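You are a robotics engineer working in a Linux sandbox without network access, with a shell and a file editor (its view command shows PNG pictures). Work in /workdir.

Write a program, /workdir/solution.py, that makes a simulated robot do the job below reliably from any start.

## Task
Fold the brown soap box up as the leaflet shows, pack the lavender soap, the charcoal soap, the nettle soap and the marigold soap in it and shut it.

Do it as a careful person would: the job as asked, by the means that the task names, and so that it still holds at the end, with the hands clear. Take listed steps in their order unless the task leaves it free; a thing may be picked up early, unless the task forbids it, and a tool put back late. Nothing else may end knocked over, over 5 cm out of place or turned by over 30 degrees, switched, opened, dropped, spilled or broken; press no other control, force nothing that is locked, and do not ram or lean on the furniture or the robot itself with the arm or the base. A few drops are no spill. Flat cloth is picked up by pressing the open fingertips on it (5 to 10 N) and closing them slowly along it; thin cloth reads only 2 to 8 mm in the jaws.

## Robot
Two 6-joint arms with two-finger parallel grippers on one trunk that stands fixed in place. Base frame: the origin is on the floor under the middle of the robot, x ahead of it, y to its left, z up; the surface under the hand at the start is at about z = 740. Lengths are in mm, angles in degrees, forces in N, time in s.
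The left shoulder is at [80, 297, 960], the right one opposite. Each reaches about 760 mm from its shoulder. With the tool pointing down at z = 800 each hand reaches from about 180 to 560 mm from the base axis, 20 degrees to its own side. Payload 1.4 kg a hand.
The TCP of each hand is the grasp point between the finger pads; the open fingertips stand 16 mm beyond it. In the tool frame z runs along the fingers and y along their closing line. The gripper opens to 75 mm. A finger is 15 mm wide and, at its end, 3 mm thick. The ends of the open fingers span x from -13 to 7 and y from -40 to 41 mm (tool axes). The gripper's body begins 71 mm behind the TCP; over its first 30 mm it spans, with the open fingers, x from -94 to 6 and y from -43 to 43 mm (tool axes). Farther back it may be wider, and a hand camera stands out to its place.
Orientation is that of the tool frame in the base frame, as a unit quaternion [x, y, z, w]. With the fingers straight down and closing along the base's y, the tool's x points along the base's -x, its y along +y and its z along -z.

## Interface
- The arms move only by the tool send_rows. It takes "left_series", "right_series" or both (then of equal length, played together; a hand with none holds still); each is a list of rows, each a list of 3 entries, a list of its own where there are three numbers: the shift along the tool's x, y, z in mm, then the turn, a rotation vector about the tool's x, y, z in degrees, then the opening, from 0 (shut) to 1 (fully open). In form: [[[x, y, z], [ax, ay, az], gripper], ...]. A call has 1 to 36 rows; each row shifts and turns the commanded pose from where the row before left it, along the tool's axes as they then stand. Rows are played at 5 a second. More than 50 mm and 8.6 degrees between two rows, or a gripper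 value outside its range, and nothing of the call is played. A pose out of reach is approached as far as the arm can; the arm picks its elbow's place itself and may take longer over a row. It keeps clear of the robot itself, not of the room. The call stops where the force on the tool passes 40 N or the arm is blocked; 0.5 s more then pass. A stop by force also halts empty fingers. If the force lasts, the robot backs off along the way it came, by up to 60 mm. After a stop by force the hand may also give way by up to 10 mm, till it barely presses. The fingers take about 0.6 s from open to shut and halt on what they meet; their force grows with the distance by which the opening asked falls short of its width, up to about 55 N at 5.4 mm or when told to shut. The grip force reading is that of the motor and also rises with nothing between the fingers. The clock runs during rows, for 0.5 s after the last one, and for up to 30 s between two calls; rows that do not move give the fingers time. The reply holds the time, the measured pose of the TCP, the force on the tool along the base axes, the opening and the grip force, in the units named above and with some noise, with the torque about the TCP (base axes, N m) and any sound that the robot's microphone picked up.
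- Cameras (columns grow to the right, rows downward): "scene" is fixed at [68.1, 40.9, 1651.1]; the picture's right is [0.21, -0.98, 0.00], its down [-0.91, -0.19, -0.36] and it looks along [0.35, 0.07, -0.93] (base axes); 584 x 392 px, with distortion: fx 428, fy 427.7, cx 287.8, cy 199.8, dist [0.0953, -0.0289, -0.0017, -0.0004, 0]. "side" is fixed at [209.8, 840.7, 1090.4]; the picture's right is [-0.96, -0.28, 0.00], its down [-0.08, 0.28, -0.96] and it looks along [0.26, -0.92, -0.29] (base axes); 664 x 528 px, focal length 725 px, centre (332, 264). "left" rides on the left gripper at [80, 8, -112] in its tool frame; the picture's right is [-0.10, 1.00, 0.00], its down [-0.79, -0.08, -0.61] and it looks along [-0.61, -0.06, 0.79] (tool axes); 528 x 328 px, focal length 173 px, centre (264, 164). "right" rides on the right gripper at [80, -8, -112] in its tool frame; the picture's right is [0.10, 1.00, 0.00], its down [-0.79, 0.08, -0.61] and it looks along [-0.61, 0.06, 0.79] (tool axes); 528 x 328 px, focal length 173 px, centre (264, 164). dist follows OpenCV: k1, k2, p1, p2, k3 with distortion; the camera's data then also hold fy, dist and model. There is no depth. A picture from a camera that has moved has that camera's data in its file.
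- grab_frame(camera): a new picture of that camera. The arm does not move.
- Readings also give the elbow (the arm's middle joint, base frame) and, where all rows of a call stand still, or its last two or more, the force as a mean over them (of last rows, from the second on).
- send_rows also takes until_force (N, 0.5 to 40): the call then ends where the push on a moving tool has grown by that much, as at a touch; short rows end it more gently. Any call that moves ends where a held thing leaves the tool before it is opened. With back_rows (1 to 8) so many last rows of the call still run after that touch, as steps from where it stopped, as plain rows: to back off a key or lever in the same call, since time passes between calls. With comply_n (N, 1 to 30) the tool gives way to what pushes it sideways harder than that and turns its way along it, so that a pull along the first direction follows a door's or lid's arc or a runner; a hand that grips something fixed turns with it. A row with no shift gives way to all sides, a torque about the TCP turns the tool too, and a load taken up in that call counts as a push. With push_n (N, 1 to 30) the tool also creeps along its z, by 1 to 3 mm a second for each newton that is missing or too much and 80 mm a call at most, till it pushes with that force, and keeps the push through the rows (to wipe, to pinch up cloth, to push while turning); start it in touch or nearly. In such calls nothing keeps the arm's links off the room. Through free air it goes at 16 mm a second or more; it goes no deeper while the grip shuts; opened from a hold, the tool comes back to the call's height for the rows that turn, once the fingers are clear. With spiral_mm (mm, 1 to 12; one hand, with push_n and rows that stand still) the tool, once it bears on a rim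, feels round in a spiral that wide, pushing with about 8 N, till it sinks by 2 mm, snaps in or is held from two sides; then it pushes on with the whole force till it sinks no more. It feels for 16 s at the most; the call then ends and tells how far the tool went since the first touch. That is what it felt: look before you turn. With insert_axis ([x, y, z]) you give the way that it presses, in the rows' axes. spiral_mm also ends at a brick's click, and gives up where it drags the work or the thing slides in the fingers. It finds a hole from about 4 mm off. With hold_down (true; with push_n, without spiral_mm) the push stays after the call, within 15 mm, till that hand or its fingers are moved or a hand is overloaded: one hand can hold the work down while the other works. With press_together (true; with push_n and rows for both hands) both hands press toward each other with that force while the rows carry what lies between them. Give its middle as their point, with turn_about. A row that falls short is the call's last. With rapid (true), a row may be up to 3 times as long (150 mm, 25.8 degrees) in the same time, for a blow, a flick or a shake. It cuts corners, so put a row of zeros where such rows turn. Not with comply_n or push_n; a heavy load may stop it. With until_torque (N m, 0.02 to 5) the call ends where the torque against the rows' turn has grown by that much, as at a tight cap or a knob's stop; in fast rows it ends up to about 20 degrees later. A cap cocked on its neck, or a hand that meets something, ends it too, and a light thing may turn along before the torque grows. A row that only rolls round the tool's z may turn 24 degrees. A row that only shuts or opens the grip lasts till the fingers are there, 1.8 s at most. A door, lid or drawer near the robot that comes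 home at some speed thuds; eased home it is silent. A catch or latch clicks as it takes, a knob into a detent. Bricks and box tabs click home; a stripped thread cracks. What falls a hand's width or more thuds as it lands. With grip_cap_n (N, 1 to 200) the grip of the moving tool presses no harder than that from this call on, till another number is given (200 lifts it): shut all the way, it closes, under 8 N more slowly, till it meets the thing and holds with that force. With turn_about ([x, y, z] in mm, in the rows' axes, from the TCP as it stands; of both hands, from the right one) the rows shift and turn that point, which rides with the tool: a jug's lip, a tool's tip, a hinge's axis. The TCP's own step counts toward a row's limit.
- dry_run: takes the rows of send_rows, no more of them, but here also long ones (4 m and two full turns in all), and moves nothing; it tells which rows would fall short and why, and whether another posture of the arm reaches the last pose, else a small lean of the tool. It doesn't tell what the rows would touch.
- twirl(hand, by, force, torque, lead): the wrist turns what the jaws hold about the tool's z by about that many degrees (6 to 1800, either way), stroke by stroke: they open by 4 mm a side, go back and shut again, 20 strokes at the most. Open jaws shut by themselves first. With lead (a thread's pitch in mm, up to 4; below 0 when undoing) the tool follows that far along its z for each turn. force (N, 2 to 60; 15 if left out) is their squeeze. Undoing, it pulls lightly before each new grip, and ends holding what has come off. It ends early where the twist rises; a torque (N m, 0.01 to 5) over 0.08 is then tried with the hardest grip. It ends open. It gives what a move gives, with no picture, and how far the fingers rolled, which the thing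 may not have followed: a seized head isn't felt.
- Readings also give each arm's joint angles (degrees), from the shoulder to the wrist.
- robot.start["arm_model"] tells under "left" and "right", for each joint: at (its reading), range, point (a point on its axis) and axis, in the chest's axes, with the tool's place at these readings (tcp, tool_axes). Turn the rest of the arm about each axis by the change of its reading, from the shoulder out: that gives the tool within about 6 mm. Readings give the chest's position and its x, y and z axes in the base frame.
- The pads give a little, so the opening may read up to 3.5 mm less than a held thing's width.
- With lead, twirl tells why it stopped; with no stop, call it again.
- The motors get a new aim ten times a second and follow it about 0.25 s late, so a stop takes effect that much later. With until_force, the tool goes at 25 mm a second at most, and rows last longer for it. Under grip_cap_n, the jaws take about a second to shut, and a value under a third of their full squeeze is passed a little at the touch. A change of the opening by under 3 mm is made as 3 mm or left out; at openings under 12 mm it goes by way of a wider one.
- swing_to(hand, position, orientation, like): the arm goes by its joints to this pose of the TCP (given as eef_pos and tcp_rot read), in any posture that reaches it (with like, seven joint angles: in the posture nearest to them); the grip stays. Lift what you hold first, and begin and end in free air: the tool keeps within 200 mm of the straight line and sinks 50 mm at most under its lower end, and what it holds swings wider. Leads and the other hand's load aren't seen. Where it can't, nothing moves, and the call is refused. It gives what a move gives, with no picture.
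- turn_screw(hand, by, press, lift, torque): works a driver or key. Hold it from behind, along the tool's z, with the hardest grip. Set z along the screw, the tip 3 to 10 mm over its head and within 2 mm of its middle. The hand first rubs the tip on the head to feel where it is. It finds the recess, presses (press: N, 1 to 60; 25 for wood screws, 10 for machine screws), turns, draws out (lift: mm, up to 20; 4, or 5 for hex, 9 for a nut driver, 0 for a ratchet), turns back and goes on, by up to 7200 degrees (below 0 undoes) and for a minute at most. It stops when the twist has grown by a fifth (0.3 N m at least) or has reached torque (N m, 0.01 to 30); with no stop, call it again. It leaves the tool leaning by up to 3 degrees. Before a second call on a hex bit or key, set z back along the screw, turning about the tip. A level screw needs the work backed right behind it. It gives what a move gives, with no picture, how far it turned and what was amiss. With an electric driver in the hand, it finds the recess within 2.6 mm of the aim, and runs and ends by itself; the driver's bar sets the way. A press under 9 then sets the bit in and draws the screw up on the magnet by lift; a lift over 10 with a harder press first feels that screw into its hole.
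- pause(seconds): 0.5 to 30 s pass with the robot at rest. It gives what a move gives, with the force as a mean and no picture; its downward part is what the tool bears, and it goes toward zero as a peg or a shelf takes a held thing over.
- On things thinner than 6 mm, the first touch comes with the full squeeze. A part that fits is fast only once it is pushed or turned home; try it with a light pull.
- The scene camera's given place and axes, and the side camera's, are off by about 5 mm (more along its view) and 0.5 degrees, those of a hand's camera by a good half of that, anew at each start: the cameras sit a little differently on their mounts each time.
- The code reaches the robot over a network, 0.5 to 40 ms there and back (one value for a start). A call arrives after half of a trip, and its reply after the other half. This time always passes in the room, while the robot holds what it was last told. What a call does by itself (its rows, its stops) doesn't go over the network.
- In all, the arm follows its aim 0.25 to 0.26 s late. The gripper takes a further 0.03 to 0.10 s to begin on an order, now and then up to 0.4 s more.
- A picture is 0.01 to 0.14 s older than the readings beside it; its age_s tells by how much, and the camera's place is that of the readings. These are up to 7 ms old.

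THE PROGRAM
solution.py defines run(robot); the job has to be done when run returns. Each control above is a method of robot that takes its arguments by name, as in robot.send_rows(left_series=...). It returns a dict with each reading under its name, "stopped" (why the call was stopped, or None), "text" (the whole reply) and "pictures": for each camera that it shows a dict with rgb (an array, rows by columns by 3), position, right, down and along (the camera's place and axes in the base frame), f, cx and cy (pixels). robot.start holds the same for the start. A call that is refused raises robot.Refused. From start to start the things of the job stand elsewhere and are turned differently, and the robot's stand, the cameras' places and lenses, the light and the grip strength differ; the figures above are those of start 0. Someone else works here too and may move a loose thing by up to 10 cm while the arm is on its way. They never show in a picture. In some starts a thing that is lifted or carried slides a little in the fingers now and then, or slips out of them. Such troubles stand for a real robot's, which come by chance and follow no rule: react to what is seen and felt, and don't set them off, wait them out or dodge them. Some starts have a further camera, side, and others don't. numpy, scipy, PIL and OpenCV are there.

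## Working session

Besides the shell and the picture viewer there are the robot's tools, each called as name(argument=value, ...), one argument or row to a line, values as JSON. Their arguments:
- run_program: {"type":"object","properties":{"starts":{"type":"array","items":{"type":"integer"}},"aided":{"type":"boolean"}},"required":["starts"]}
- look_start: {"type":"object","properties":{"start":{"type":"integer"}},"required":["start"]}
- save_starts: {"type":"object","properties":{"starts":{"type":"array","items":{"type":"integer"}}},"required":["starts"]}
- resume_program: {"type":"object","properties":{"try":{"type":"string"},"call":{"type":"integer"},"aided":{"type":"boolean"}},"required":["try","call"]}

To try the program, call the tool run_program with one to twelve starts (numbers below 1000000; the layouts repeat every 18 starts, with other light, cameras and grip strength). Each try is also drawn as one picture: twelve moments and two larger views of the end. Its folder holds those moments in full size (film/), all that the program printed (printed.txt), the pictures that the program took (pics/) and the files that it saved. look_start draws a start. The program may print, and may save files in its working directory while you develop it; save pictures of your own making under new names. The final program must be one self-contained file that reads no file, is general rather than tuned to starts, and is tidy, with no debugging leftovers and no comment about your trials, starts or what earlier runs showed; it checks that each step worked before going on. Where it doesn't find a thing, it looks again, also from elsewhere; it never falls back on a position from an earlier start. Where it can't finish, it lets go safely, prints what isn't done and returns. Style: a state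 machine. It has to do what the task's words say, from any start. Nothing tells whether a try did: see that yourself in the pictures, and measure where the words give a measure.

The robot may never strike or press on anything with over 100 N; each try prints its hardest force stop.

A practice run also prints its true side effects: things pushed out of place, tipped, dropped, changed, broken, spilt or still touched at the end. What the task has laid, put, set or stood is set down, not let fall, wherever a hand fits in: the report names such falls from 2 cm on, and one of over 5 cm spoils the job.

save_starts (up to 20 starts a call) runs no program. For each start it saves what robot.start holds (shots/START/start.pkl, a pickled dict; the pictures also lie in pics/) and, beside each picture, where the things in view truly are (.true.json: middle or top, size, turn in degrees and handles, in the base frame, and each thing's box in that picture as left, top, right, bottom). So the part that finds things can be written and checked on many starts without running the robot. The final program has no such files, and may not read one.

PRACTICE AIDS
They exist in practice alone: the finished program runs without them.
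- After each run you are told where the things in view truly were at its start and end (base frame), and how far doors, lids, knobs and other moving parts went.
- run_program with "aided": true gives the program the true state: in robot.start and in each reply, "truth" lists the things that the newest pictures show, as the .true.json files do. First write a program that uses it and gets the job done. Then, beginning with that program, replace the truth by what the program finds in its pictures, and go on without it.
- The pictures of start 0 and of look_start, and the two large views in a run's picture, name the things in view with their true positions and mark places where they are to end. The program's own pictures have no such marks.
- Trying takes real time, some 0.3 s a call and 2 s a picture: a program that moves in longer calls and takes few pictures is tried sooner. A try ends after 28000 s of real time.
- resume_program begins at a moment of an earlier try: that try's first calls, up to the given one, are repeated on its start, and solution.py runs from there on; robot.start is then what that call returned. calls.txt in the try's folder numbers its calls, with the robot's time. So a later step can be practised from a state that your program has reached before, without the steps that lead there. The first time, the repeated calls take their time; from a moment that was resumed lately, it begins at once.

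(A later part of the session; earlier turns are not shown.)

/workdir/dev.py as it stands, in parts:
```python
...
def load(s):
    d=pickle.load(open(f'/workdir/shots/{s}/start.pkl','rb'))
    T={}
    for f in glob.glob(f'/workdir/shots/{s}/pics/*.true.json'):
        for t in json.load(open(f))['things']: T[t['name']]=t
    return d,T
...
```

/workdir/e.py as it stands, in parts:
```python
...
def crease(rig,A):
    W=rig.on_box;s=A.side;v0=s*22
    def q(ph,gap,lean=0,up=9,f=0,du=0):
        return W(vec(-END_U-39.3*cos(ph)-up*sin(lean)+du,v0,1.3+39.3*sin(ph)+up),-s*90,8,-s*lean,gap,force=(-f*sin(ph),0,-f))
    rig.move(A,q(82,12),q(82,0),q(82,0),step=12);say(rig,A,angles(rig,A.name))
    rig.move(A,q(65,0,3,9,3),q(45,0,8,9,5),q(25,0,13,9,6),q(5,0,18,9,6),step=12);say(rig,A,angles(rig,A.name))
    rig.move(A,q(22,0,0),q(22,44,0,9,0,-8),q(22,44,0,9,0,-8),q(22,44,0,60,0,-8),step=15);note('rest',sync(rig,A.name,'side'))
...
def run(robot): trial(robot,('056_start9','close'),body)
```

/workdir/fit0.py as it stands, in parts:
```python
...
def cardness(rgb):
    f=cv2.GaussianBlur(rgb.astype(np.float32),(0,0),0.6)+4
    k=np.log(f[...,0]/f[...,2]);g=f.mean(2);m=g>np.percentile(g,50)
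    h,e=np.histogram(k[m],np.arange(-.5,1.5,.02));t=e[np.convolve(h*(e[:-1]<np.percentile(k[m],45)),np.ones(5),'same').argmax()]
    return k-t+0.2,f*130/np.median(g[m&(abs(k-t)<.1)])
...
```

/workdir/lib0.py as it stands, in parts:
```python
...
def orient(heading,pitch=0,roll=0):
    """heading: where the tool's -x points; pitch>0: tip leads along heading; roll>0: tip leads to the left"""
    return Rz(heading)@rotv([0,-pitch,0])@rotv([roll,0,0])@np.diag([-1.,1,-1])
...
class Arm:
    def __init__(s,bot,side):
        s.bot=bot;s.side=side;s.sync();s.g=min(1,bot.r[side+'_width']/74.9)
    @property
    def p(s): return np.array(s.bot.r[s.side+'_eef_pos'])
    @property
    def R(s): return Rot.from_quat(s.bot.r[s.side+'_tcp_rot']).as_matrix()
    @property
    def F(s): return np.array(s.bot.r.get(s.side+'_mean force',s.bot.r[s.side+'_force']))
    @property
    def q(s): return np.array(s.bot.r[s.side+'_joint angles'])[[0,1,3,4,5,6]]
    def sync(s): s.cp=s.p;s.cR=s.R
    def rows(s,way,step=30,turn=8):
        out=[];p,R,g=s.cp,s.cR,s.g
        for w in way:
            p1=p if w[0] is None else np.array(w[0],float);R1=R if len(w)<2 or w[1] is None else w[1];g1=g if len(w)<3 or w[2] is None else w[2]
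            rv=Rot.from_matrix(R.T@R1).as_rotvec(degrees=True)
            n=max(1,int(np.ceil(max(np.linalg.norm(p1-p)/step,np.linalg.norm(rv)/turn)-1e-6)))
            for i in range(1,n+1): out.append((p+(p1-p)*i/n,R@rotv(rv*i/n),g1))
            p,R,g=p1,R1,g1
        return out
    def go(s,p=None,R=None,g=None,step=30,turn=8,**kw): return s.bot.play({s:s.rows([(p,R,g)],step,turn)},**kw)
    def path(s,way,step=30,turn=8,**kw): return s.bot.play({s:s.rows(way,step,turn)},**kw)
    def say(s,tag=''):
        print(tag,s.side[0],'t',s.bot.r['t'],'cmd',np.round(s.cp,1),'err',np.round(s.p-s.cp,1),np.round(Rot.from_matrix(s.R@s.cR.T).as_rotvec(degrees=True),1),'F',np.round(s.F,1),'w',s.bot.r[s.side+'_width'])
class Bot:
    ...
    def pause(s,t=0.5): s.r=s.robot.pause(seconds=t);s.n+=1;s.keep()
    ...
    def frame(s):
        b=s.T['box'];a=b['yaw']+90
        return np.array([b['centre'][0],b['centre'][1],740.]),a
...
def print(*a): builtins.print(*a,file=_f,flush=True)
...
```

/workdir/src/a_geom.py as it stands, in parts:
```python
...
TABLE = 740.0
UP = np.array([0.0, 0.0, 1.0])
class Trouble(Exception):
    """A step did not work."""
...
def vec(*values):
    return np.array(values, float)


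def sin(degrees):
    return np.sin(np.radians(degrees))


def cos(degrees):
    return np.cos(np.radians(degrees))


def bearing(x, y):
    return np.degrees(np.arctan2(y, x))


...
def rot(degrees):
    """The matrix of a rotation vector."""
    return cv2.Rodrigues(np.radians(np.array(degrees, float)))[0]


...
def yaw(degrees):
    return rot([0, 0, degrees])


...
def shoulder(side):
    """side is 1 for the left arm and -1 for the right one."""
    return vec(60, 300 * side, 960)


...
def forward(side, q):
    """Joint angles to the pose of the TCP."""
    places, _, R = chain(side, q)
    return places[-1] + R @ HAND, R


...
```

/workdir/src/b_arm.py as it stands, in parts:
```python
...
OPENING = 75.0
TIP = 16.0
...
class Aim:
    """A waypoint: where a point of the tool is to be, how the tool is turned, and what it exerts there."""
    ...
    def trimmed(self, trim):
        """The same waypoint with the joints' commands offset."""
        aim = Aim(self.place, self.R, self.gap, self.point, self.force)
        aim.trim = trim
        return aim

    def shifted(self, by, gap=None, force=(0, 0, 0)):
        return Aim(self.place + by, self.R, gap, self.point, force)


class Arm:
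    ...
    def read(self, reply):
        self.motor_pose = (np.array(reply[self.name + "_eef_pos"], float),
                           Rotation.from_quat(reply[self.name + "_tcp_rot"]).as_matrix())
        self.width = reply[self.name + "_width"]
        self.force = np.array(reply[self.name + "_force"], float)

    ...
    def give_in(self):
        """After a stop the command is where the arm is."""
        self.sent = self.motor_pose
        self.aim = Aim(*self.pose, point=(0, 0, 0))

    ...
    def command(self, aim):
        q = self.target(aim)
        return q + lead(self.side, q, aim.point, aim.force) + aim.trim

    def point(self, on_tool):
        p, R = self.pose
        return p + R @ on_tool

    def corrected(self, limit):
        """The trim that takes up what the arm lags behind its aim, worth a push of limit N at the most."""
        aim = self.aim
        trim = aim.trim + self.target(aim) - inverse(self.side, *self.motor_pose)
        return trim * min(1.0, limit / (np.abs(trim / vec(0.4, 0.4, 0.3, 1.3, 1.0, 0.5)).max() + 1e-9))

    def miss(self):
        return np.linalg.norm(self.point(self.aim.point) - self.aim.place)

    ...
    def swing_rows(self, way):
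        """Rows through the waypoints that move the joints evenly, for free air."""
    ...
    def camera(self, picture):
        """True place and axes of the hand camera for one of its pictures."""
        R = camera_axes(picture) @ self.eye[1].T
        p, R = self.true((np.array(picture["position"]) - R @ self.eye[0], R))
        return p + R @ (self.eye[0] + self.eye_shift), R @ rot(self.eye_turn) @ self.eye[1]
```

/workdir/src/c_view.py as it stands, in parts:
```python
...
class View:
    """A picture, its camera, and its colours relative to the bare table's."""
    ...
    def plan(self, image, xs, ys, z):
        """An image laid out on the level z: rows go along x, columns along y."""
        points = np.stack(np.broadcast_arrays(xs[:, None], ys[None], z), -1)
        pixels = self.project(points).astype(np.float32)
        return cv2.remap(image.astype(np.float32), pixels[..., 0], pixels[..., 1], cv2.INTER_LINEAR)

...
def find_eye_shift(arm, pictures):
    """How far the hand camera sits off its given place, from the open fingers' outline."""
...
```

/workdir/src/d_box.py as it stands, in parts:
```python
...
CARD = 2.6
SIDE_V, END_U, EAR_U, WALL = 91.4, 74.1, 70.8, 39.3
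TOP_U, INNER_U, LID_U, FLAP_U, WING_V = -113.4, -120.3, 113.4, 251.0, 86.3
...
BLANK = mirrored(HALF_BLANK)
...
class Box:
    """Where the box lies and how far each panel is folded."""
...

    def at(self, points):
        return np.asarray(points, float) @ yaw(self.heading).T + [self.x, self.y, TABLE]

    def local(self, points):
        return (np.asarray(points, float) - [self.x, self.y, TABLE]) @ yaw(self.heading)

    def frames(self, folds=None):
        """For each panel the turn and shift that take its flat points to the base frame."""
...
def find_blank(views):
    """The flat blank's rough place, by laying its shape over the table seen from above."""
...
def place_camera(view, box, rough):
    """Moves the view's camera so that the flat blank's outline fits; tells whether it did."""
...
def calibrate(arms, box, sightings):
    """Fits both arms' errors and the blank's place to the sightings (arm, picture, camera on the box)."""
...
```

```bash
cd /workdir; mkdir -p old; cp -r src old/src_068; mv e[0-9]*.py t[0-9]*.py x?.py x4_*.py lib0.py fit0.py kin.py old/
cat > src/e_rig.py <<'E'


# ---------------------------------------------------------------- the robot

class Rig:
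    """Both arms, the cameras and what is known about the table."""

    def __init__(self, robot):
        self.robot = robot
        self.left, self.right = self.arms = [Arm(name, robot.start) for name in ("left", "right")]
        self.reply = robot.start
        self.clicks = 0
        self.box = None
        self.unsure = {}  # the folds that have been worked on since the last look, with their ranges
        self.scene = None  # where the fixed camera truly is
        self.edge = None  # x of the table's near edge
        self.room = None  # the range of x that the flat blank may take up
        self.lane = None  # y of the line that the box is worked on
        self.soaps = {}

    def other(self, arm):
        return self.right if arm is self.left else self.left

    def nearer(self, y):
        return self.left if y > 0 else self.right

    def take(self, reply):
        self.reply = reply
        self.clicks += sum(line.count("click") for line in reply["text"].split("\n") if line.startswith("heard"))
        for arm in self.arms:
            arm.read(reply)

    def play(self, plans, **options):
        """Plays rows for one arm or both; it is trouble if they do not all run."""
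        count = max(len(rows) for rows in plans.values())
        plans = {arm: rows + rows[-1:] * (count - len(rows)) for arm, rows in plans.items()}
        for first in range(0, count, 36):
            series = {arm.name + "_series": arm.series(rows[first:first + 36]) for arm, rows in plans.items()}
            self.take(self.robot.send_rows(**series, **options))
            if self.reply["stopped"] or "out of reach" in self.reply["text"]:
                for arm in plans:
                    arm.give_in()
                raise Trouble(self.reply["stopped"] or "a pose is out of reach")

    def move(self, arm, *way, step=20.0, turn=8.0, **options):
        self.play({arm: arm.rows(way, step, turn)}, **options)

    def together(self, way, step=20.0):
        """Moves both arms through the waypoints that way(arm) gives."""
        self.play({arm: arm.rows(way(arm), step) for arm in self.arms})

    def trace(self, ways, limit, step=15.0):
        """Goes through waypoints one call each, leaning on the soft joints by up to limit N."""
        for aims in zip(*ways.values()):
            self.play({arm: arm.rows([aim.trimmed(arm.corrected(limit))], step) for arm, aim in zip(ways, aims)})

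    def settle(self, *arms, within=2.0):
        """Takes up what the arms fall short of their aims in free air."""
        for _ in range(3):
            ways = {arm: [arm.aim] for arm in arms if arm.miss() > within}
            if ways:
                self.trace(ways, 4.0)

    def grip(self, gap, *arms, **options):
        """Opens or shuts the fingers and waits for them."""
        for arm in arms:
            arm.gap = gap
        still = [[[0, 0, 0], [0, 0, 0], gap / OPENING]] * 2
        self.take(self.robot.send_rows(**{arm.name + "_series": still for arm in arms}, **options))

    def pinch(self, *arms, **options):
        """Shuts the fingers on card."""
        self.grip(0, *arms, **options)
        if not all(0.7 < arm.width < 14 for arm in arms):
            raise Trouble("no card between the fingers")

    def swing(self, ways):
        self.play({arm: arm.swing_rows(way) for arm, way in ways.items()})

    def rest(self, seconds=0.5):
        self.take(self.robot.pause(seconds=seconds))

    def lift(self, *arms, height=130.0):
        """Eases off, then rises straight up."""
        self.play({arm: arm.rows([arm.aim.shifted(UP * 0), arm.aim.shifted(UP * 10),
                                  arm.aim.shifted(UP * max(20, TABLE + height - arm.aim.place[2]))], 25)
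                   for arm in arms})

    def aside(self, arm):
        return Aim((290, 330 * arm.side, 915), orient(0, 10), OPENING)

    def park(self, *arms):
        self.swing({arm: [self.aside(arm)] for arm in arms or self.arms})

    def let_go(self):
        """From wherever the hands are: opens them, lifts them and brings their commands back in step."""
        for arm in self.arms:
            R = arm.motor_pose[1]
            gap = min(OPENING, arm.width + 18) / OPENING
            rises = [0, 0] + [15] * int(np.clip((TABLE + 150 - arm.pose[0][2]) / 15, 1, 10))
            rows = [[(R.T @ UP * rise).tolist(), [0, 0, 0], gap] for rise in rises]
            self.take(self.robot.send_rows(**{arm.name + "_series": rows}, grip_cap_n=200))
            arm.gap = gap * OPENING
        for arm in sorted(self.arms, key=lambda arm: -arm.side * arm.pose[0][1]):
            aim = self.aside(arm)
            p, R = forward(arm.side, arm.command(aim))
            self.take(self.robot.swing_to(hand=arm.name, position=p.tolist(),
                                          orientation=Rotation.from_matrix(R).as_quat().tolist()))
            arm.give_in()
            if not self.reply["stopped"]:
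                arm.sent, arm.aim = (p, R), aim

    def picture(self, name):
        return self.robot.grab_frame(camera=name)["pictures"][name]

    def look(self, arm):
        picture = self.picture(arm.name)
        return View(picture, arm.camera(picture))

    def overview(self):
        return View(self.picture("scene"), self.scene)

    def on_box(self, place, heading=0.0, pitch=0.0, roll=0.0, gap=None, point=(0, 0, TIP), force=(0, 0, 0)):
        """A waypoint given in the box frame."""
        box = self.box
        return Aim(box.at(place), orient(box.heading + heading, pitch, roll), gap, point, yaw(box.heading) @ force)

    def on_panel(self, name, folds, place, R, gap=None, force=(0, 0, 0)):
        """A waypoint given on a panel as it lies in the flat blank, with the box folded so."""
        turn, shift = self.box.frames(folds)[name]
        return Aim(turn @ place + shift, turn @ R, gap, force=yaw(self.box.heading) @ force)

    def fingertip(self, arm):
        """Where the middle between the fingertips is in the box frame."""
        return self.box.local(arm.point(vec(0, 0, TIP)))

    def lookout(self, arm):
        box = self.box
        place = np.clip(box.x, 320, 430), np.clip(box.y, -90, 90) + 125 * arm.side, TABLE + 140
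        return Aim(place, orient(-85 * arm.side, 28), OPENING)

    def inspect(self):
        """Looks at the box from both sides and learns its place and folds anew."""
        self.swing({arm: [self.lookout(arm)] for arm in self.arms})
        self.rest()
        views = [self.look(arm) for arm in self.arms]
        self.park()
        track(self.box, views + [self.overview()], self.unsure)
        self.unsure = {}
E
cat > src/f_setup.py <<'E'


# ---------------------------------------------------------------- making ready

CELL = 5.0
XS, YS = np.arange(100, 800, CELL), np.arange(-520, 521, CELL)
SHELF = 148.0  # x of the robot's own front
SKEW = 25.0  # a blank that lies more askew is turned before it is folded


def survey(rig):
    """Finds the blank, and looks at it from several sides to learn the arms' errors."""
    rig.park()
    rig.scene = None
    scene = rig.overview()
    score, box = find_blank([scene])
    if score < 0.5:
        score, box = find_blank([scene] + [rig.look(arm) for arm in rig.arms])
    if score < 0.4:
        raise Trouble("the blank is not to be seen")
    rig.box = box
    middle = box.at([20, 0, 0])
    sightings = []
    for arm in rig.arms:
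        aims = [Aim((np.clip(middle[0] + x, 340, 430), middle[1] * 0.7 + y * arm.side, TABLE + z),
                    orient(-heading * arm.side, pitch, -roll * arm.side), OPENING, (0, 0, 0))
                for x, y, z, heading, pitch, roll in ((0, 90, 170, 0, 15, 10), (30, 70, 110, 0, 20, 28),
                                                      (0, 20, 110, 35, 5, -15), (-30, 110, 130, 50, 0, 0),
                                                      (-20, 60, 120, 90, 12, 0))]
        pictures = []
        for aim in aims + [rig.lookout(arm)]:
            rig.swing({arm: [aim]})
            rig.rest()
            pictures.append(rig.picture(arm.name))
        rig.park(arm)
        arm.eye_shift = find_eye_shift(arm, pictures)
        for picture in pictures:
            view = View(picture, arm.camera(picture))
            if place_camera(view, box, rough=True):
                sightings.append((arm, picture, (box.local(view.position), yaw(-box.heading) @ view.axes)))
    if min(sum(seer is arm for seer, _, _ in sightings) for arm in rig.arms) < 3:
        raise Trouble("the hand cameras did not make out the blank")
    if calibrate(rig.arms, box, sightings) > 2.5:
        raise Trouble("the pictures of the blank do not agree")
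    scene = rig.overview()
    if place_camera(scene, box, rough=False):
        rig.scene = scene.position, scene.axes
    covered = np.maximum(bare_table(scene), scene.plan(scene.cardness(), XS, YS, TABLE) > 0.5)
    rig.edge = XS[np.flatnonzero((covered[:, abs(YS) < 280].mean(1) < 0.4) & (XS < box.x)).max(initial=0)]
    near = max(SHELF, rig.edge - 40)
    rig.room = near, max(box.outline()[:, 0].max() - 3, near + 455)


def bare_table(view):
    bare = (abs(view.warm) < 0.14) & (abs(view.green) < 0.07) & (view.grey > 0.5)
    return view.plan(bare, XS, YS, TABLE) > 0.5


def stations(rig):
    """x of the box for its back ears, for its front, and for packing and shutting."""
    return min(360, rig.room[1] - BLANK[:, 0].max()), max(395, rig.edge + 178), max(345, rig.edge + 85)


def turning_route(rig, lane):
    """Poses that turn the flat blank lengthwise within the room that there is."""
    box, x, route = rig.box, rig.box.x, []
    for t in np.linspace(0, 1, int(abs(box.heading) / 5) + 2)[1:]:
        ahead = Box(0, 0, box.heading * (1 - t)).outline()[:, 0]
        x = max(min(x, rig.room[1] - ahead.max()), rig.room[0] - ahead.min())
        route.append(Box(x, box.y + (lane - box.y) * t, box.heading * (1 - t)))
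    return route


def raster(polygons):
    image = np.zeros((len(XS), len(YS)), np.uint8)
    for polygon in polygons:
        cells = (polygon[:, 1::-1] - [YS[0], XS[0]]) / CELL
        cv2.fillPoly(image, [np.int32(cells * 16)], 1, shift=4)
    return image > 0


def needed_table(rig, lane):
    """The part of the table that the box and the hands will sweep."""
    def patch(box, u0, u1, v):
        return box.at([(u0, -v, 0), (u0, v, 0), (u1, v, 0), (u1, -v, 0)])

    flat = [rig.box] + (turning_route(rig, lane) if abs(rig.box.heading) > SKEW else [])
    start, places = flat[-1], [Box(x, lane, 0) for x in stations(rig)]
    way = [Box(*(start.pose + (places[0].pose - start.pose) * t)) for t in np.linspace(0, 1, 6)]
    return raster([patch(box, -168, 290, 138) for box in flat[1:]] + [patch(start, -55, 65, 172)]
                  + [patch(box, -168, 290, 128) for box in way + places]
                  + [patch(box, -130, 125, 145) for box in places] + [patch(places[2], 130, 280, 175)])


def in_the_way(rig, lane):
    needed = needed_table(rig, lane)
    return [soap for soap in rig.soaps.values() if (needed & raster([soap.outline()])).any()]


def choose_lane(rig):
    return min(np.arange(-70, 71, 10.0), key=lambda y: abs(y) / 45 + len(in_the_way(rig, y)) + abs(y - rig.box.y) / 300)


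def free_spots(rig, soap):
    """Places on the soap's side of the lane to set it down lengthwise, the handiest first."""
    def roomy(taken, length, width):
        return cv2.dilate(np.uint8(taken), np.ones((int(length / CELL) | 1, int(width / CELL) | 1), np.uint8)) == 0

    own = ~roomy(raster([soap.outline()]), 40, 40)
    others = raster([other.outline() for other in rig.soaps.values() if other.name != soap.name])
    clutter = cv2.medianBlur(np.uint8(~bare_table(rig.overview())), 3) > 0
    free = roomy(clutter & ~own | others, 100, 100) & roomy(needed_table(rig, rig.lane), 86, 64)
    spots = [(XS[i], YS[j]) for i, j in np.argwhere(free)
             if 250 < XS[i] < rig.room[1] - 30 and (YS[j] - rig.lane) * (soap.y - rig.lane) > 0]
    return sorted(spots, key=lambda p: np.hypot(p[0] - soap.x, p[1] - soap.y) + abs(p[0] - 390) / 2)


def turn_blank(rig):
    """Drags the flat blank round by up to 30 degrees under two fingertips."""
    box, route = rig.box, turning_route(rig, rig.lane)[:6]
    arm = rig.nearer(box.y)
    heading = bearing(*(box.at([0, 0, 0]) - shoulder(arm.side))[:2]) - (box.heading + route[-1].heading) / 2

    def aim(pose, z, force=(0, 0, 0)):
        return Aim(pose.at([0, 0, z]), orient(pose.heading + heading), OPENING, force=force)

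    rig.swing({arm: [aim(box, 60)]})
    rig.move(arm, aim(box, 14))
    rig.settle(arm)
    rig.move(arm, aim(box, CARD, -10 * UP), step=8)
    for pose in route:
        way = pose.at([0, 0, CARD]) - arm.point(vec(0, 0, TIP))
        rig.trace({arm: [aim(pose, CARD, way * [4, 4, 0] / max(np.linalg.norm(way), 12) - 10 * UP)]}, 3)
    box.x, box.y = arm.point(vec(0, 0, TIP))[:2]
    box.heading = route[-1].heading
    arm.aim = aim(box, CARD, -10 * UP)
    rig.lift(arm)


def shift_box(rig, x):
    """Takes the box by a side wall and slides it to its lane, square to the robot."""
    box = rig.box
    arm = rig.nearer(box.y + rig.lane)

    def aim(gap, z=16):
        return rig.on_box((0, arm.side * SIDE_V, z), gap=gap)

    rig.swing({arm: [aim(40, 75)]})
    rig.move(arm, aim(40))
    rig.settle(arm)
    rig.pinch(arm)
    box.x, box.y, box.heading = x, rig.lane, 0.0
    rig.move(arm, aim(0), step=15, turn=4)
    rig.settle(arm, within=1.5)
    rig.grip(26, arm)
    rig.lift(arm)
E
cat > src/g_fold.py <<'E'


# ---------------------------------------------------------------- folding the tray

def hold(rig, arm, u, v, force, lean=33.0, sideways=(0, 0)):
    """Holds the base down under shut fingers, the hand leaning out of the other one's way."""
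    def aim(z, push=(0, 0, 0)):
        return rig.on_box((u, v, z), 0, 5, -arm.side * lean, 0, force=push)

    rig.swing({arm: [aim(75)]})
    rig.move(arm, aim(3), aim(3, (*sideways, -force)), step=15)


def side_axes(side, angle):
    """The ways along a side wall folded so far, and across it in the sense of folding."""
    return vec(0, side * cos(angle), sin(angle)), vec(0, -side * sin(angle), cos(angle))


def beside(rig, arm, v, z, force=(0, 0, 0)):
    return rig.on_box((0, arm.side * v, z), 0, 0, -40 * arm.side, 0, force=force)


def pry_side(rig, arm):
    """Presses a pad on the flat side's cut edge and takes it up; the crease keeps a little of that."""
    s = arm.side

    def aim(angle, off=0, push=0, rise=0, z=0):
        along, across = side_axes(s, angle)
        return rig.on_box(vec(-15, s * SIDE_V, z) + (WALL + off) * along, 0, 0, -5 * s, OPENING,
                          (0, s * OPENING / 2, TIP), rise * across - push * along)

    rig.swing({arm: [aim(0, 10, z=70)]})
    rig.move(arm, aim(0, 10, z=15), aim(0, 8, rise=-3), step=12)
    rig.move(arm, aim(0, 0, 15, -3), step=14)
    rig.move(arm, aim(2, 0, 16, 2), aim(18, 0, 15, 8), aim(34, 0, 12, 10), step=10)
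    rig.move(arm, aim(30), aim(20, 20), step=15)


def break_side(rig, arm):
    """Gets a fingertip under the raised edge and lifts, ever harder, until the crease gives."""
    s = arm.side

    def polar():
        _, v, z = rig.fingertip(arm) - vec(0, s * SIDE_V, CARD / 2)
        return bearing(s * v, z), np.hypot(v, z)

    def aim(angle, radius, force=0):
        along, across = side_axes(s, angle)
        return rig.on_box(vec(0, s * SIDE_V, CARD / 2) + radius * along, 0, 0, -40 * s, 0,
                          force=force * (across - 0.3 * along))

    rig.move(arm, beside(rig, arm, 145, 25), beside(rig, arm, 140, 1, (0, 0, -2)),
             beside(rig, arm, 124, 1, (0, -3 * s, -1)), step=12)
    force, (angle, radius) = 7, polar()
    for _ in range(10):
        rig.move(arm, aim(angle + 8, min(radius, 38) - 2, force), step=14)
        before, (angle, radius) = angle, polar()
        if angle > 50 or radius > 44:
            break
        force = min(force + 1.5 * (angle - before < 6), 14)
    rig.move(arm, aim(angle - 6, 39), aim(20, 41), step=15)


def raise_side(rig, arm):
    """Folds a side wall up and presses it well over, so that it springs back to upright."""
    s, name, holder = arm.side, arm.name + " side", rig.other(arm)
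    rig.unsure = {name: (-5, 125), arm.name + " front ear": (-70, 20), arm.name + " back ear": (-70, 20)}

    def aim(angle, force=0, radius=30):
        along, across = side_axes(s, angle)
        roll = np.interp(angle, (20, 60, 100), (40, 25, 8))
        return rig.on_box(vec(0, s * SIDE_V, CARD / 2) + radius * along - 4 * across, 0, 0, -roll * s, 0,
                          force=force * across)

    hold(rig, holder, -10, -15 * s, 25, 35, (0, 6 * s))
    if rig.box.folds[name] < 18:
        pry_side(rig, arm)
        break_side(rig, arm)
    else:
        rig.swing({arm: [beside(rig, arm, 145, 70)]})
    rig.move(arm, beside(rig, arm, 140, 8), step=15)
    rig.move(arm, beside(rig, arm, 115, 3, (0, -s, 0)), aim(40, 5, 27), step=10)
    rig.trace({arm: [aim(angle, 5, 27) for angle in (60, 75, 90, 105, 120)]}, 8)
    rig.trace({arm: [aim(135, 7), aim(145, 12), aim(155, 18), aim(165, 24), aim(170, 28)]}, 5)
    rig.move(arm, aim(150, 3), aim(125, 0, 32), aim(100, 0, 34), aim(70, 0, 38),
             rig.on_box((0, 135 * s, 70), 0, 0, -20 * s), step=15)
    rig.box.folds.update({name: 88, arm.name + " front ear": -35, arm.name + " back ear": -35})
    rig.lift(arm, holder)


def twist_ear(rig, arm, end, fold, least, most):
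    """Pinches an ear (end is 1 at the back and -1 at the front) and turns it in about its crease."""
    s = arm.side

    def aim(angle, gap, z=16):
        heading = max(angle, least) if end > 0 else 180 - max(angle, least)
        return rig.on_box((end * (EAR_U + 35 * cos(angle)), s * (SIDE_V - 35 * sin(angle)), z), -s * heading, gap=gap)

    start, first = max(fold, fold / 2), max(fold, least)
    rig.swing({arm: [aim(start, 60 if fold < 30 else 36, 75)]})
    rig.move(arm, aim(start, None))
    rig.settle(arm)
    rig.move(arm, aim(max(start, 0), 30), aim(first, 0))
    rig.pinch(arm)
    rig.move(arm, *[aim(angle, 0) for angle in np.linspace(first, most, 9)[1:]], step=40)
    rest = 0.535 * most
    rig.move(arm, *[aim(angle, 0) for angle in np.linspace(most, rest, 4)[1:]],
             aim(rest, 18), aim(rest, 18), aim(rest, 18, 70))


def squeeze_ear(rig, arm):
    """Runs the open fingers along the side wall, which lays the back ear against it, and squeezes both."""
    def aim(u, inner, outer, z=18):
        return rig.on_box((EAR_U + u, arm.side * (SIDE_V - (inner + outer) / 2), z), gap=inner - outer)

    rig.swing({arm: [aim(42, 22, -22, 70)]})
    rig.move(arm, aim(42, 22, -22))
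    rig.move(arm, aim(10, 24, -20), aim(-6, 24, -16), aim(-18, 20, -8), aim(-26, 14, -3), step=8)
    rig.move(arm, aim(-26, 1.5, 1.5))
    rig.pinch(arm)
    rig.move(arm, aim(-26, 14, -2), aim(-18, 22, -4), aim(-6, 24, -10), aim(10, 24, -18), aim(16, 24, -20),
             aim(16, 24, -20, 70), step=12)


def fold_ear(rig, arm, end):
    name, holder = arm.name + (" back ear" if end > 0 else " front ear"), rig.other(arm)
    fold = rig.box.folds[name]
    rig.unsure = {name: (-60, 130), arm.name + " side": (60, 110)}
    hold(rig, holder, 0, 38 * holder.side, 15)
    if end < 0:
        twist_ear(rig, arm, end, fold, 25, 162)
    else:
        if fold < 50:
            twist_ear(rig, arm, end, fold, 0, 120)
        squeeze_ear(rig, arm)
    rig.box.folds[name] = 88
    rig.lift(arm, holder)


def ease_back(rig):
    """Holds the lid down and tips the tray up by a side wall; after that the lid stands off the table."""
    arm = rig.nearer(rig.box.y)
    s, holder = arm.side, rig.other(arm)
    rig.unsure = {"back": (0, 60), "lid": (-10, 40), arm.name + " side": (60, 110)}

    def aim(tilt, gap=None, z=15):
        place = vec(END_U, 0, 0) + rot([0, tilt, 0]) @ vec(-100, s * SIDE_V, z)
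        return rig.on_box(place, 0, 5 - 0.35 * tilt, 0, gap)

    def on_lid(z, force=0):
        return rig.on_box((150, -55 * s, z), 80 * s, 32, 0, 0, force=(0, 0, -force))

    rig.swing({holder: [on_lid(75)], arm: [aim(0, 40, 75)]})
    rig.play({holder: holder.rows([on_lid(3), on_lid(3, 24)], 15), arm: arm.rows([aim(0)], 15)})
    rig.settle(arm)
    rig.pinch(arm, grip_cap_n=22)
    rig.move(arm, *[aim(tilt) for tilt in (15, 30, 45, 55, 64, 64, 50, 36, 26)], step=12)
    rig.move(holder, on_lid(3), on_lid(60), on_lid(130))
    rig.move(arm, aim(13), aim(0))
    rig.grip(26, arm, grip_cap_n=200)
    rig.box.folds["back"] = 27
    rig.lift(arm)


def pry_front(rig, arm):
    """Takes the three front panels up by their cut edge, in two goes, and pushes them upright."""
    s = arm.side

    def aim(angle, off=0, push=0, rise=0, z=0):
        along, across = vec(-cos(angle), 0, sin(angle)), vec(sin(angle), 0, cos(angle))
        return rig.on_box(vec(-END_U, 25 * s, z) + (83.4 + off) * along, -90 * s, 3, 5 * s * max(0, 1 - angle / 45),
                          OPENING, (0, -s * OPENING / 2, TIP), rise * across - push * along)

    rig.swing({arm: [aim(0, 8, z=90)]})
    rig.move(arm, aim(0, 8, z=15), aim(0, 5, rise=-3), step=12)
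    rig.move(arm, aim(0, 0, 11, -4), step=12)
    rig.move(arm, aim(2, 0, 11, 1), aim(12, 0, 11, 2), aim(24, -1, 11, 2), aim(34, -3, 11, 2), aim(46, -7, 11, 2),
             step=12)
    rig.move(arm, aim(32, -2, 6), aim(20, 0, 2), aim(12, 12), aim(0, 10, z=4), step=15)
    rig.move(arm, aim(0, 0, 2, 0, 2), aim(12, 0, 4, 0, -12), aim(30, 0, 5, 2, -15), aim(55, 0, 4, 3, -20),
             aim(70, 0, 2, 3, -22), aim(85, 0, 0, 3, -22), step=12)


def break_top(rig, arm):
    """Pinches the upright inner wall down to the strip and lays the front wall flat under it."""
    s = arm.side

    def aim(angle, gap, lean=0, force=0, up=4, off=0):
        place = -END_U - WALL * cos(angle) - up * sin(lean) - off, 25 * s, CARD / 2 + WALL * sin(angle) + up
        return rig.on_box(place, -90 * s, 8, -lean * s, gap, force=(-force * sin(angle), 0, -force))

    rig.move(arm, aim(82, 14), step=12)
    rig.pinch(arm)
    rig.move(arm, aim(65, 0, 3, 3), aim(45, 0, 8, 6), aim(25, 0, 13, 8), aim(8, 0, 18, 9), step=12)
    rig.move(arm, aim(22, 0), aim(22, 50, off=6), aim(22, 50, off=6), aim(22, 50, up=70, off=6), step=15)


def roll_front(rig, arm):
    """Stands the front wall on the ears, rolls the inner wall over them and presses its tabs home."""
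    s = arm.side

    def along(angle):
        return vec(-cos(angle), 0, sin(angle))

    def pushing(front, top, inner, gap, lean, low=0, high=0, off=0):
        """The far fingertip on the inner wall, with moments (N mm) about the wall's foot and its top."""
        angle, crest = front + top + inner, WALL * along(front)
        p = crest + 6.9 * along(front + top) + 24 * along(angle) + (CARD / 2 + off) * along(angle - 90)
        ahead, up = np.linalg.solve([[p[2], -p[0]], [(p - crest)[2], -(p - crest)[0]]], [low, high])
        return rig.on_box(vec(-END_U, 40 * s, CARD / 2) + p, -90 * s, 8, lean * s, gap, (0, s * (gap / 2 + 1), TIP),
                          (ahead, 0, up))

    def astride(u, z, gap, down=0, inward=0, lean=0):
        """The near pad at u outside the wall, the far finger on the inner wall."""
        return rig.on_box((u, 40 * s, z), -90 * s, 8, -lean * s, gap, (0, -s * gap / 2, TIP), (inward, 0, -down))

    start = pushing(22, 35, 5, 0, 12, off=18)
    rig.swing({arm: [start.shifted(60 * UP, 0)]})
    rig.move(arm, start, pushing(25, 40, 5, 0, 15), step=15)
    rig.trace({arm: [pushing(45, 48, 5, 0, 15, 80, 60), pushing(65, 55, 5, 0, 15, 100, 80),
                     pushing(80, 60, 6, 0, 10, 160, 120), pushing(88, 66, 8, 10, 5, 190, 140),
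                     pushing(89, 78, 9, 40, 0, 190, 150)]}, 5)
    rig.move(arm, astride(-86, 38, 40, 7), step=40)
    force, z = 10, rig.fingertip(arm)[2]
    for _ in range(9):
        rig.move(arm, astride(-76.5, min(z - 4, 36), 30 if z > 30 else 24, force, 1), step=40)
        before, z = z, rig.fingertip(arm)[2]
        if z < 24:
            break
        force = min(force + 3 * (before - z < 3), 25)
    else:
        raise Trouble("the inner wall does not go down")
    rig.move(arm, astride(-81, 26, 24, 5, lean=18), step=40)
    rig.move(arm, astride(-76, 24, 0, 2, lean=18), astride(-74, 24, 0, 2, lean=18), step=40)
    rig.move(arm, astride(-71, 23, 0, 2, lean=4))
    rig.pinch(arm, grip_cap_n=14)
    for force in (12, 20, 28):
        rig.move(arm, astride(-71, 20, 0, force, lean=4), step=40)
    rig.move(arm, astride(-71, 18, 0), astride(-84, 18, 30), astride(-84, 18, 30), astride(-84, 80, 30), step=15,
             grip_cap_n=200)


def fold_front(rig):
    arm, folds = rig.nearer(rig.box.y), rig.box.folds
    holder = rig.other(arm)
    rig.unsure = {"front": (-5, 100), "top": (-10, 110), "inner": (-10, 130)}
    hold(rig, holder, 15, 37 * holder.side, 26, 32, (-5, 0))
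    if folds["front"] + folds["top"] < 45:
        pry_front(rig, arm)
        break_top(rig, arm)
    rig.move(holder, holder.aim.shifted(0 * UP, force=-14 * UP))
    roll_front(rig, arm)
    folds.update({"front": 89, "top": 82, "inner": 98})
    rig.lift(arm, holder)


def seat_front(rig):
    """Presses the top of the front wall down over each tab."""
    arm = rig.nearer(rig.box.y)

    def aim(v, z, force=0):
        return rig.on_box((3.4 - END_U, v * arm.side, z), gap=0, force=(0, 0, -force))

    rig.swing({arm: [aim(45, 80)]})
    for v in (45, -45):
        rig.move(arm, aim(v, 54))
        rig.settle(arm, within=1.5)
        rig.move(arm, aim(v, 42, 4), aim(v, 41, 20), aim(v, 41, 20), aim(v, 42), aim(v, 54), step=10)
    rig.lift(arm)
E
cat > src/i_shut.py <<'E'


# ---------------------------------------------------------------- shutting the lid

def from_side(side, slant):
    """The tool's rotation, on the flat blank, that pinches a panel of the lid from beside it."""
    return rot([0, 90, 0]) @ orient(-90 * side, slant)


def scoop(rig, arm, rise, radius, v, behind=5, slant=60):
    """The open fingers astride the lid's side edge, the lid standing at rise degrees."""
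    return rig.on_box((END_U + radius * cos(rise) - behind, arm.side * v, radius * sin(rise)), -90 * arm.side, slant,
                      gap=OPENING)


def lid_polar(box):
    """The angle at which the middle of the lid's side edge stands over the back crease."""
    turn, shift = box.frames()["lid"]
    u, _, z = box.local(turn @ vec(182, 0, 0) + shift)
    return bearing(u - END_U, z)


def fold_flap(rig):
    """One hand holds the front wall; the other stands the lid up and turns the tuck flap over."""
    arm = rig.nearer(rig.box.y)
    s, holder, R = arm.side, rig.other(arm), from_side(arm.side, 60)
    rig.unsure = {"back": (10, 95), "lid": (-10, 70), "flap": (-10, 110)}

    def on_wall(z, gap=None, force=0):
        return rig.on_box((3.4 - END_U, -60 * s, z), 90 * s, 20, 0, gap, force=(0, 0, -force))

    def aim(back, lid, flap, gap=None, out=0):
        return rig.on_panel("flap", {"back": back, "lid": lid, "flap": flap},
                            vec(FLAP_U + 11, 42 * s, CARD / 2) - out * R[:, 2], R, gap)

    rig.swing({holder: [on_wall(80, 30)]})
    rig.move(holder, on_wall(24))
    rig.settle(holder)
    rig.pinch(holder)
    rig.move(holder, on_wall(24, 0, 10))
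    rise = lid_polar(rig.box) + 4
    rig.swing({arm: [scoop(rig, arm, rise, 110, 170).shifted(50 * UP, OPENING)]})
    rig.move(arm, *[scoop(rig, arm, *way) for way in ((rise, 110, 160), (rise, 110, 98), (65, 115, 98, 15),
                                                     (88, 135, 90, 32), (88, 185, 70, 32), (88, 188, 42, 32))])
    rig.settle(arm)
    rig.move(arm, aim(80, 8, 0, 8).trimmed(arm.aim.trim), step=8)
    rig.pinch(arm)
    for way in ((65, 10, 35), (50, 10, 75), (38, 8, 110), (32, 8, 124)):
        rig.move(arm, aim(*way))
    rig.move(arm, aim(36, 7, 90), aim(40, 6, 62))
    rig.grip(24, arm)
    rig.move(arm, aim(40, 6, 62, 24, 110))
    rig.move(holder, on_wall(24))
    rig.grip(30, holder)
    rig.box.folds.update({"back": 40, "lid": 4, "flap": 60})
    rig.lift(arm, holder)


def fold_wings(rig):
    """Both hands pinch the wings, bend the lid's crease by them, and turn them in one after the other."""
    rig.unsure = {"back": (10, 95), "lid": (-10, 80), "flap": (20, 100), "left wing": (-10, 110),
                  "right wing": (-10, 110)}

    def aim(arm, back, lid, left, right, gap=None, out=0, down=0):
        name, R = arm.name + " wing", from_side(arm.side, 68)
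        return rig.on_panel(name, {"back": back, "lid": lid, name: left if arm is rig.left else right},
                            vec(182, 94 * arm.side, CARD / 2) - out * R[:, 2], R, gap, (0, 0, -down))

    def both(*ways, **more):
        rig.together(lambda arm: [aim(arm, *way, **more) for way in ways])

    rise = lid_polar(rig.box) + 4
    rig.swing({arm: [scoop(rig, arm, rise, 108, 170).shifted(40 * UP, OPENING)] for arm in rig.arms})
    rig.together(lambda arm: [scoop(rig, arm, *way) for way in ((rise, 108, 160), (rise, 108, 98), (65, 108, 98, 15),
                                                               (88, 108, 94, 32, 68))])
    rig.settle(*rig.arms)
    rig.together(lambda arm: [aim(arm, 80, 8, 0, 0, 8).trimmed(arm.aim.trim)], 8)
    rig.pinch(*rig.arms)
    both((70, 22, 0, 0), down=3)
    both((55, 38, 0, 0), down=4.5)
    both((48, 45, 0, 0), down=2.5)
    both((58, 32, 20, 20), (58, 32, 45, 45), (58, 32, 65, 65))
    both((58, 32, 95, 50), (58, 32, 125, 40))
    both((58, 32, 70, 60), (58, 32, 55, 95), (58, 32, 50, 125))
    both((58, 32, 62, 62), (45, 25, 62, 62))
    rig.grip(20, *rig.arms)
    both((45, 25, 62, 62), out=60)
    rig.box.folds.update({"back": 42, "lid": 22, "left wing": 60, "right wing": 60})
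    rig.park()


def lower_lid(rig):
    """Two fingertips squeeze the wings in and carry the lid down by them, to between the side walls."""
    folds = dict(rig.box.folds)
    back, lid = folds["back"], folds["lid"]
    rig.unsure = {"back": (20, 95), "lid": (0, 95), "flap": (0, 100), "left wing": (20, 110), "right wing": (20, 110)}

    def aim(arm, back, lid, wing=None, squeeze=0, off=0, lead=0):
        s, name = arm.side, arm.name + " wing"
        place = rig.on_panel(name, {"back": back, "lid": lid, name: wing or folds[name]}, vec(203, 108 * s, -3 - off),
                             np.eye(3)).place
        force = -lead * sin(back + lid), -s * squeeze, lead * cos(back + lid)
        return rig.on_box(rig.box.local(place), 0, 20, -28 * s, 0, force=force)

    rig.swing({arm: [aim(arm, back, lid, off=15).shifted(vec(0, 30 * arm.side, 20), 0)] for arm in rig.arms})
    rig.together(lambda arm: [aim(arm, back, lid, off=6)], 15)
    rig.settle(*rig.arms)
    ways = [(back + 2, lid + 1, 75, 2), (back + 4, lid + 2, 90, 4), (55, 30, 98, 5), (68, 40, 98, 5, 0, 0.5),
            (81, 50, 98, 5, 0, 0.7), (90, 58, 98, 5, 0, 1), (90, 66, 96, 5, 0, 1)]
    rig.trace({arm: [aim(arm, *way) for way in ways] for arm in rig.arms}, 3)
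    rig.together(lambda arm: [aim(arm, 90, 66, 96), aim(arm, 90, 66, 90, off=12), aim(arm, 90, 66, 90, off=25)], 15)
    rig.box.folds.update({"back": 87, "lid": 71, "left wing": 87, "right wing": 87})
    rig.lift(*rig.arms)


def lid_slope(box):
    return 180 - box.folds["back"] - box.folds["lid"]


def tuck_flap(rig):
    """One fingertip pushes the flap in past the front wall while the other holds the lid, then presses it down."""
    arm = rig.nearer(rig.box.y)
    s, holder, slope = arm.side, rig.other(arm), lid_slope(rig.box)
    rig.unsure = {"back": (70, 95), "lid": (50, 100), "flap": (-20, 110)}

    def on_lid(slope, force=0, up=0):
        return rig.on_box((END_U + 2 - 42 * cos(slope), -28 * s, 44.5 + 42 * sin(slope) + up), 0, 8, 25 * s, 0,
                          force=(-0.3 * min(force, 8), 0, -force))

    def aim(u, z, push=0, down=0):
        return rig.on_box((u, 20 * s, z), -90 * s, 24, 25 * s, 0, force=(push, 0, -down))

    rig.swing({holder: [on_lid(slope, up=50)]})
    rig.move(holder, on_lid(slope, up=7))
    rig.swing({arm: [aim(-100, 100)]})
    rig.move(arm, aim(-96, 53), step=15)
    rig.settle(arm, holder)
    rig.move(arm, aim(-78, 53, 1.5), step=8)
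    rig.move(holder, on_lid(slope, 8), step=8)
    rig.trace({arm: [aim(-66, 53, 2.5), aim(-55, 53, 3), aim(-53, 53, 3)]}, 2.5)
    for slope, force, z in ((15, 9, 45), (12, 10, 38), (9, 11, 35), (7, 13, 35), (7, 15, 35)):
        rig.play({holder: holder.rows([on_lid(slope, force)]), arm: arm.rows([aim(-54, z, 3, 1.5)], 8)})
        if rig.fingertip(holder)[2] < 54:
            break
    rig.move(holder, on_lid(8, 8))
    rig.move(arm, aim(-58, 38), aim(-68, 53), aim(-90, 70), step=15)
    rig.box.folds.update({"back": 89, "lid": 90, "flap": 89})
    rig.lift(arm, holder)


def press_lid(rig):
    """Presses the lid's front down level with the walls."""
    arm = rig.nearer(rig.box.y)
    rig.unsure = {"lid": (60, 100)}

    def aim(z, force=0):
        return rig.on_box((-45, 0, z), -45 * arm.side, 10, 0, 0, force=(0, 0, -force))

    rig.swing({arm: [aim(110)]})
    rig.move(arm, aim(70))
    rig.settle(arm)
    for force in (0, 2, 4, 6, 9):
        rig.move(arm, aim(44, force), step=8)
        if rig.fingertip(arm)[2] < 45:
            break
    rig.lift(arm)
E
python3 - <<'E'
s=open('/workdir/src/d_box.py').read()
s=s.replace('''    def at(self, points):
''','''    @property
    def pose(self):
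        return vec(self.x, self.y, self.heading)

    def outline(self):
        """The corners of the flat blank in the base frame."""
        return self.at(np.pad(BLANK, ((0, 0), (0, 1))))

    def at(self, points):
''')
open('/workdir/src/d_box.py','w').write(s)
E
python3 - <<'E'
import pickle
s=pickle.load(open('/workdir/shots/9/start.pkl','rb'));print([k for k in s]); print({k:v for k,v in s['pictures']['left'].items() if k!='rgb'})
E
```

```text
['stopped', 'text', 't', 'left_eef_pos', 'left_tcp_rot', 'left_force', 'left_torque', 'left_width', 'left_grasp_force', 'left_joint angles', 'left_elbow', 'right_eef_pos', 'right_tcp_rot', 'right_force', 'right_torque', 'right_width', 'right_grasp_force', 'right_joint angles', 'right_elbow', 'chest position', 'chest axes', 'pictures', 'arm_model']
{'position': array([ 207.7,  174.4, 1104.3]), 'right': array([0.0968, 0.9953, 0.0039]), 'down': array([ 0.7985, -0.08  ,  0.5967]), 'along': array([ 0.5941, -0.0547, -0.8025]), 'f': 173.0, 'cx': 264.0, 'cy': 164.0, 'age_s': 0.021}
```

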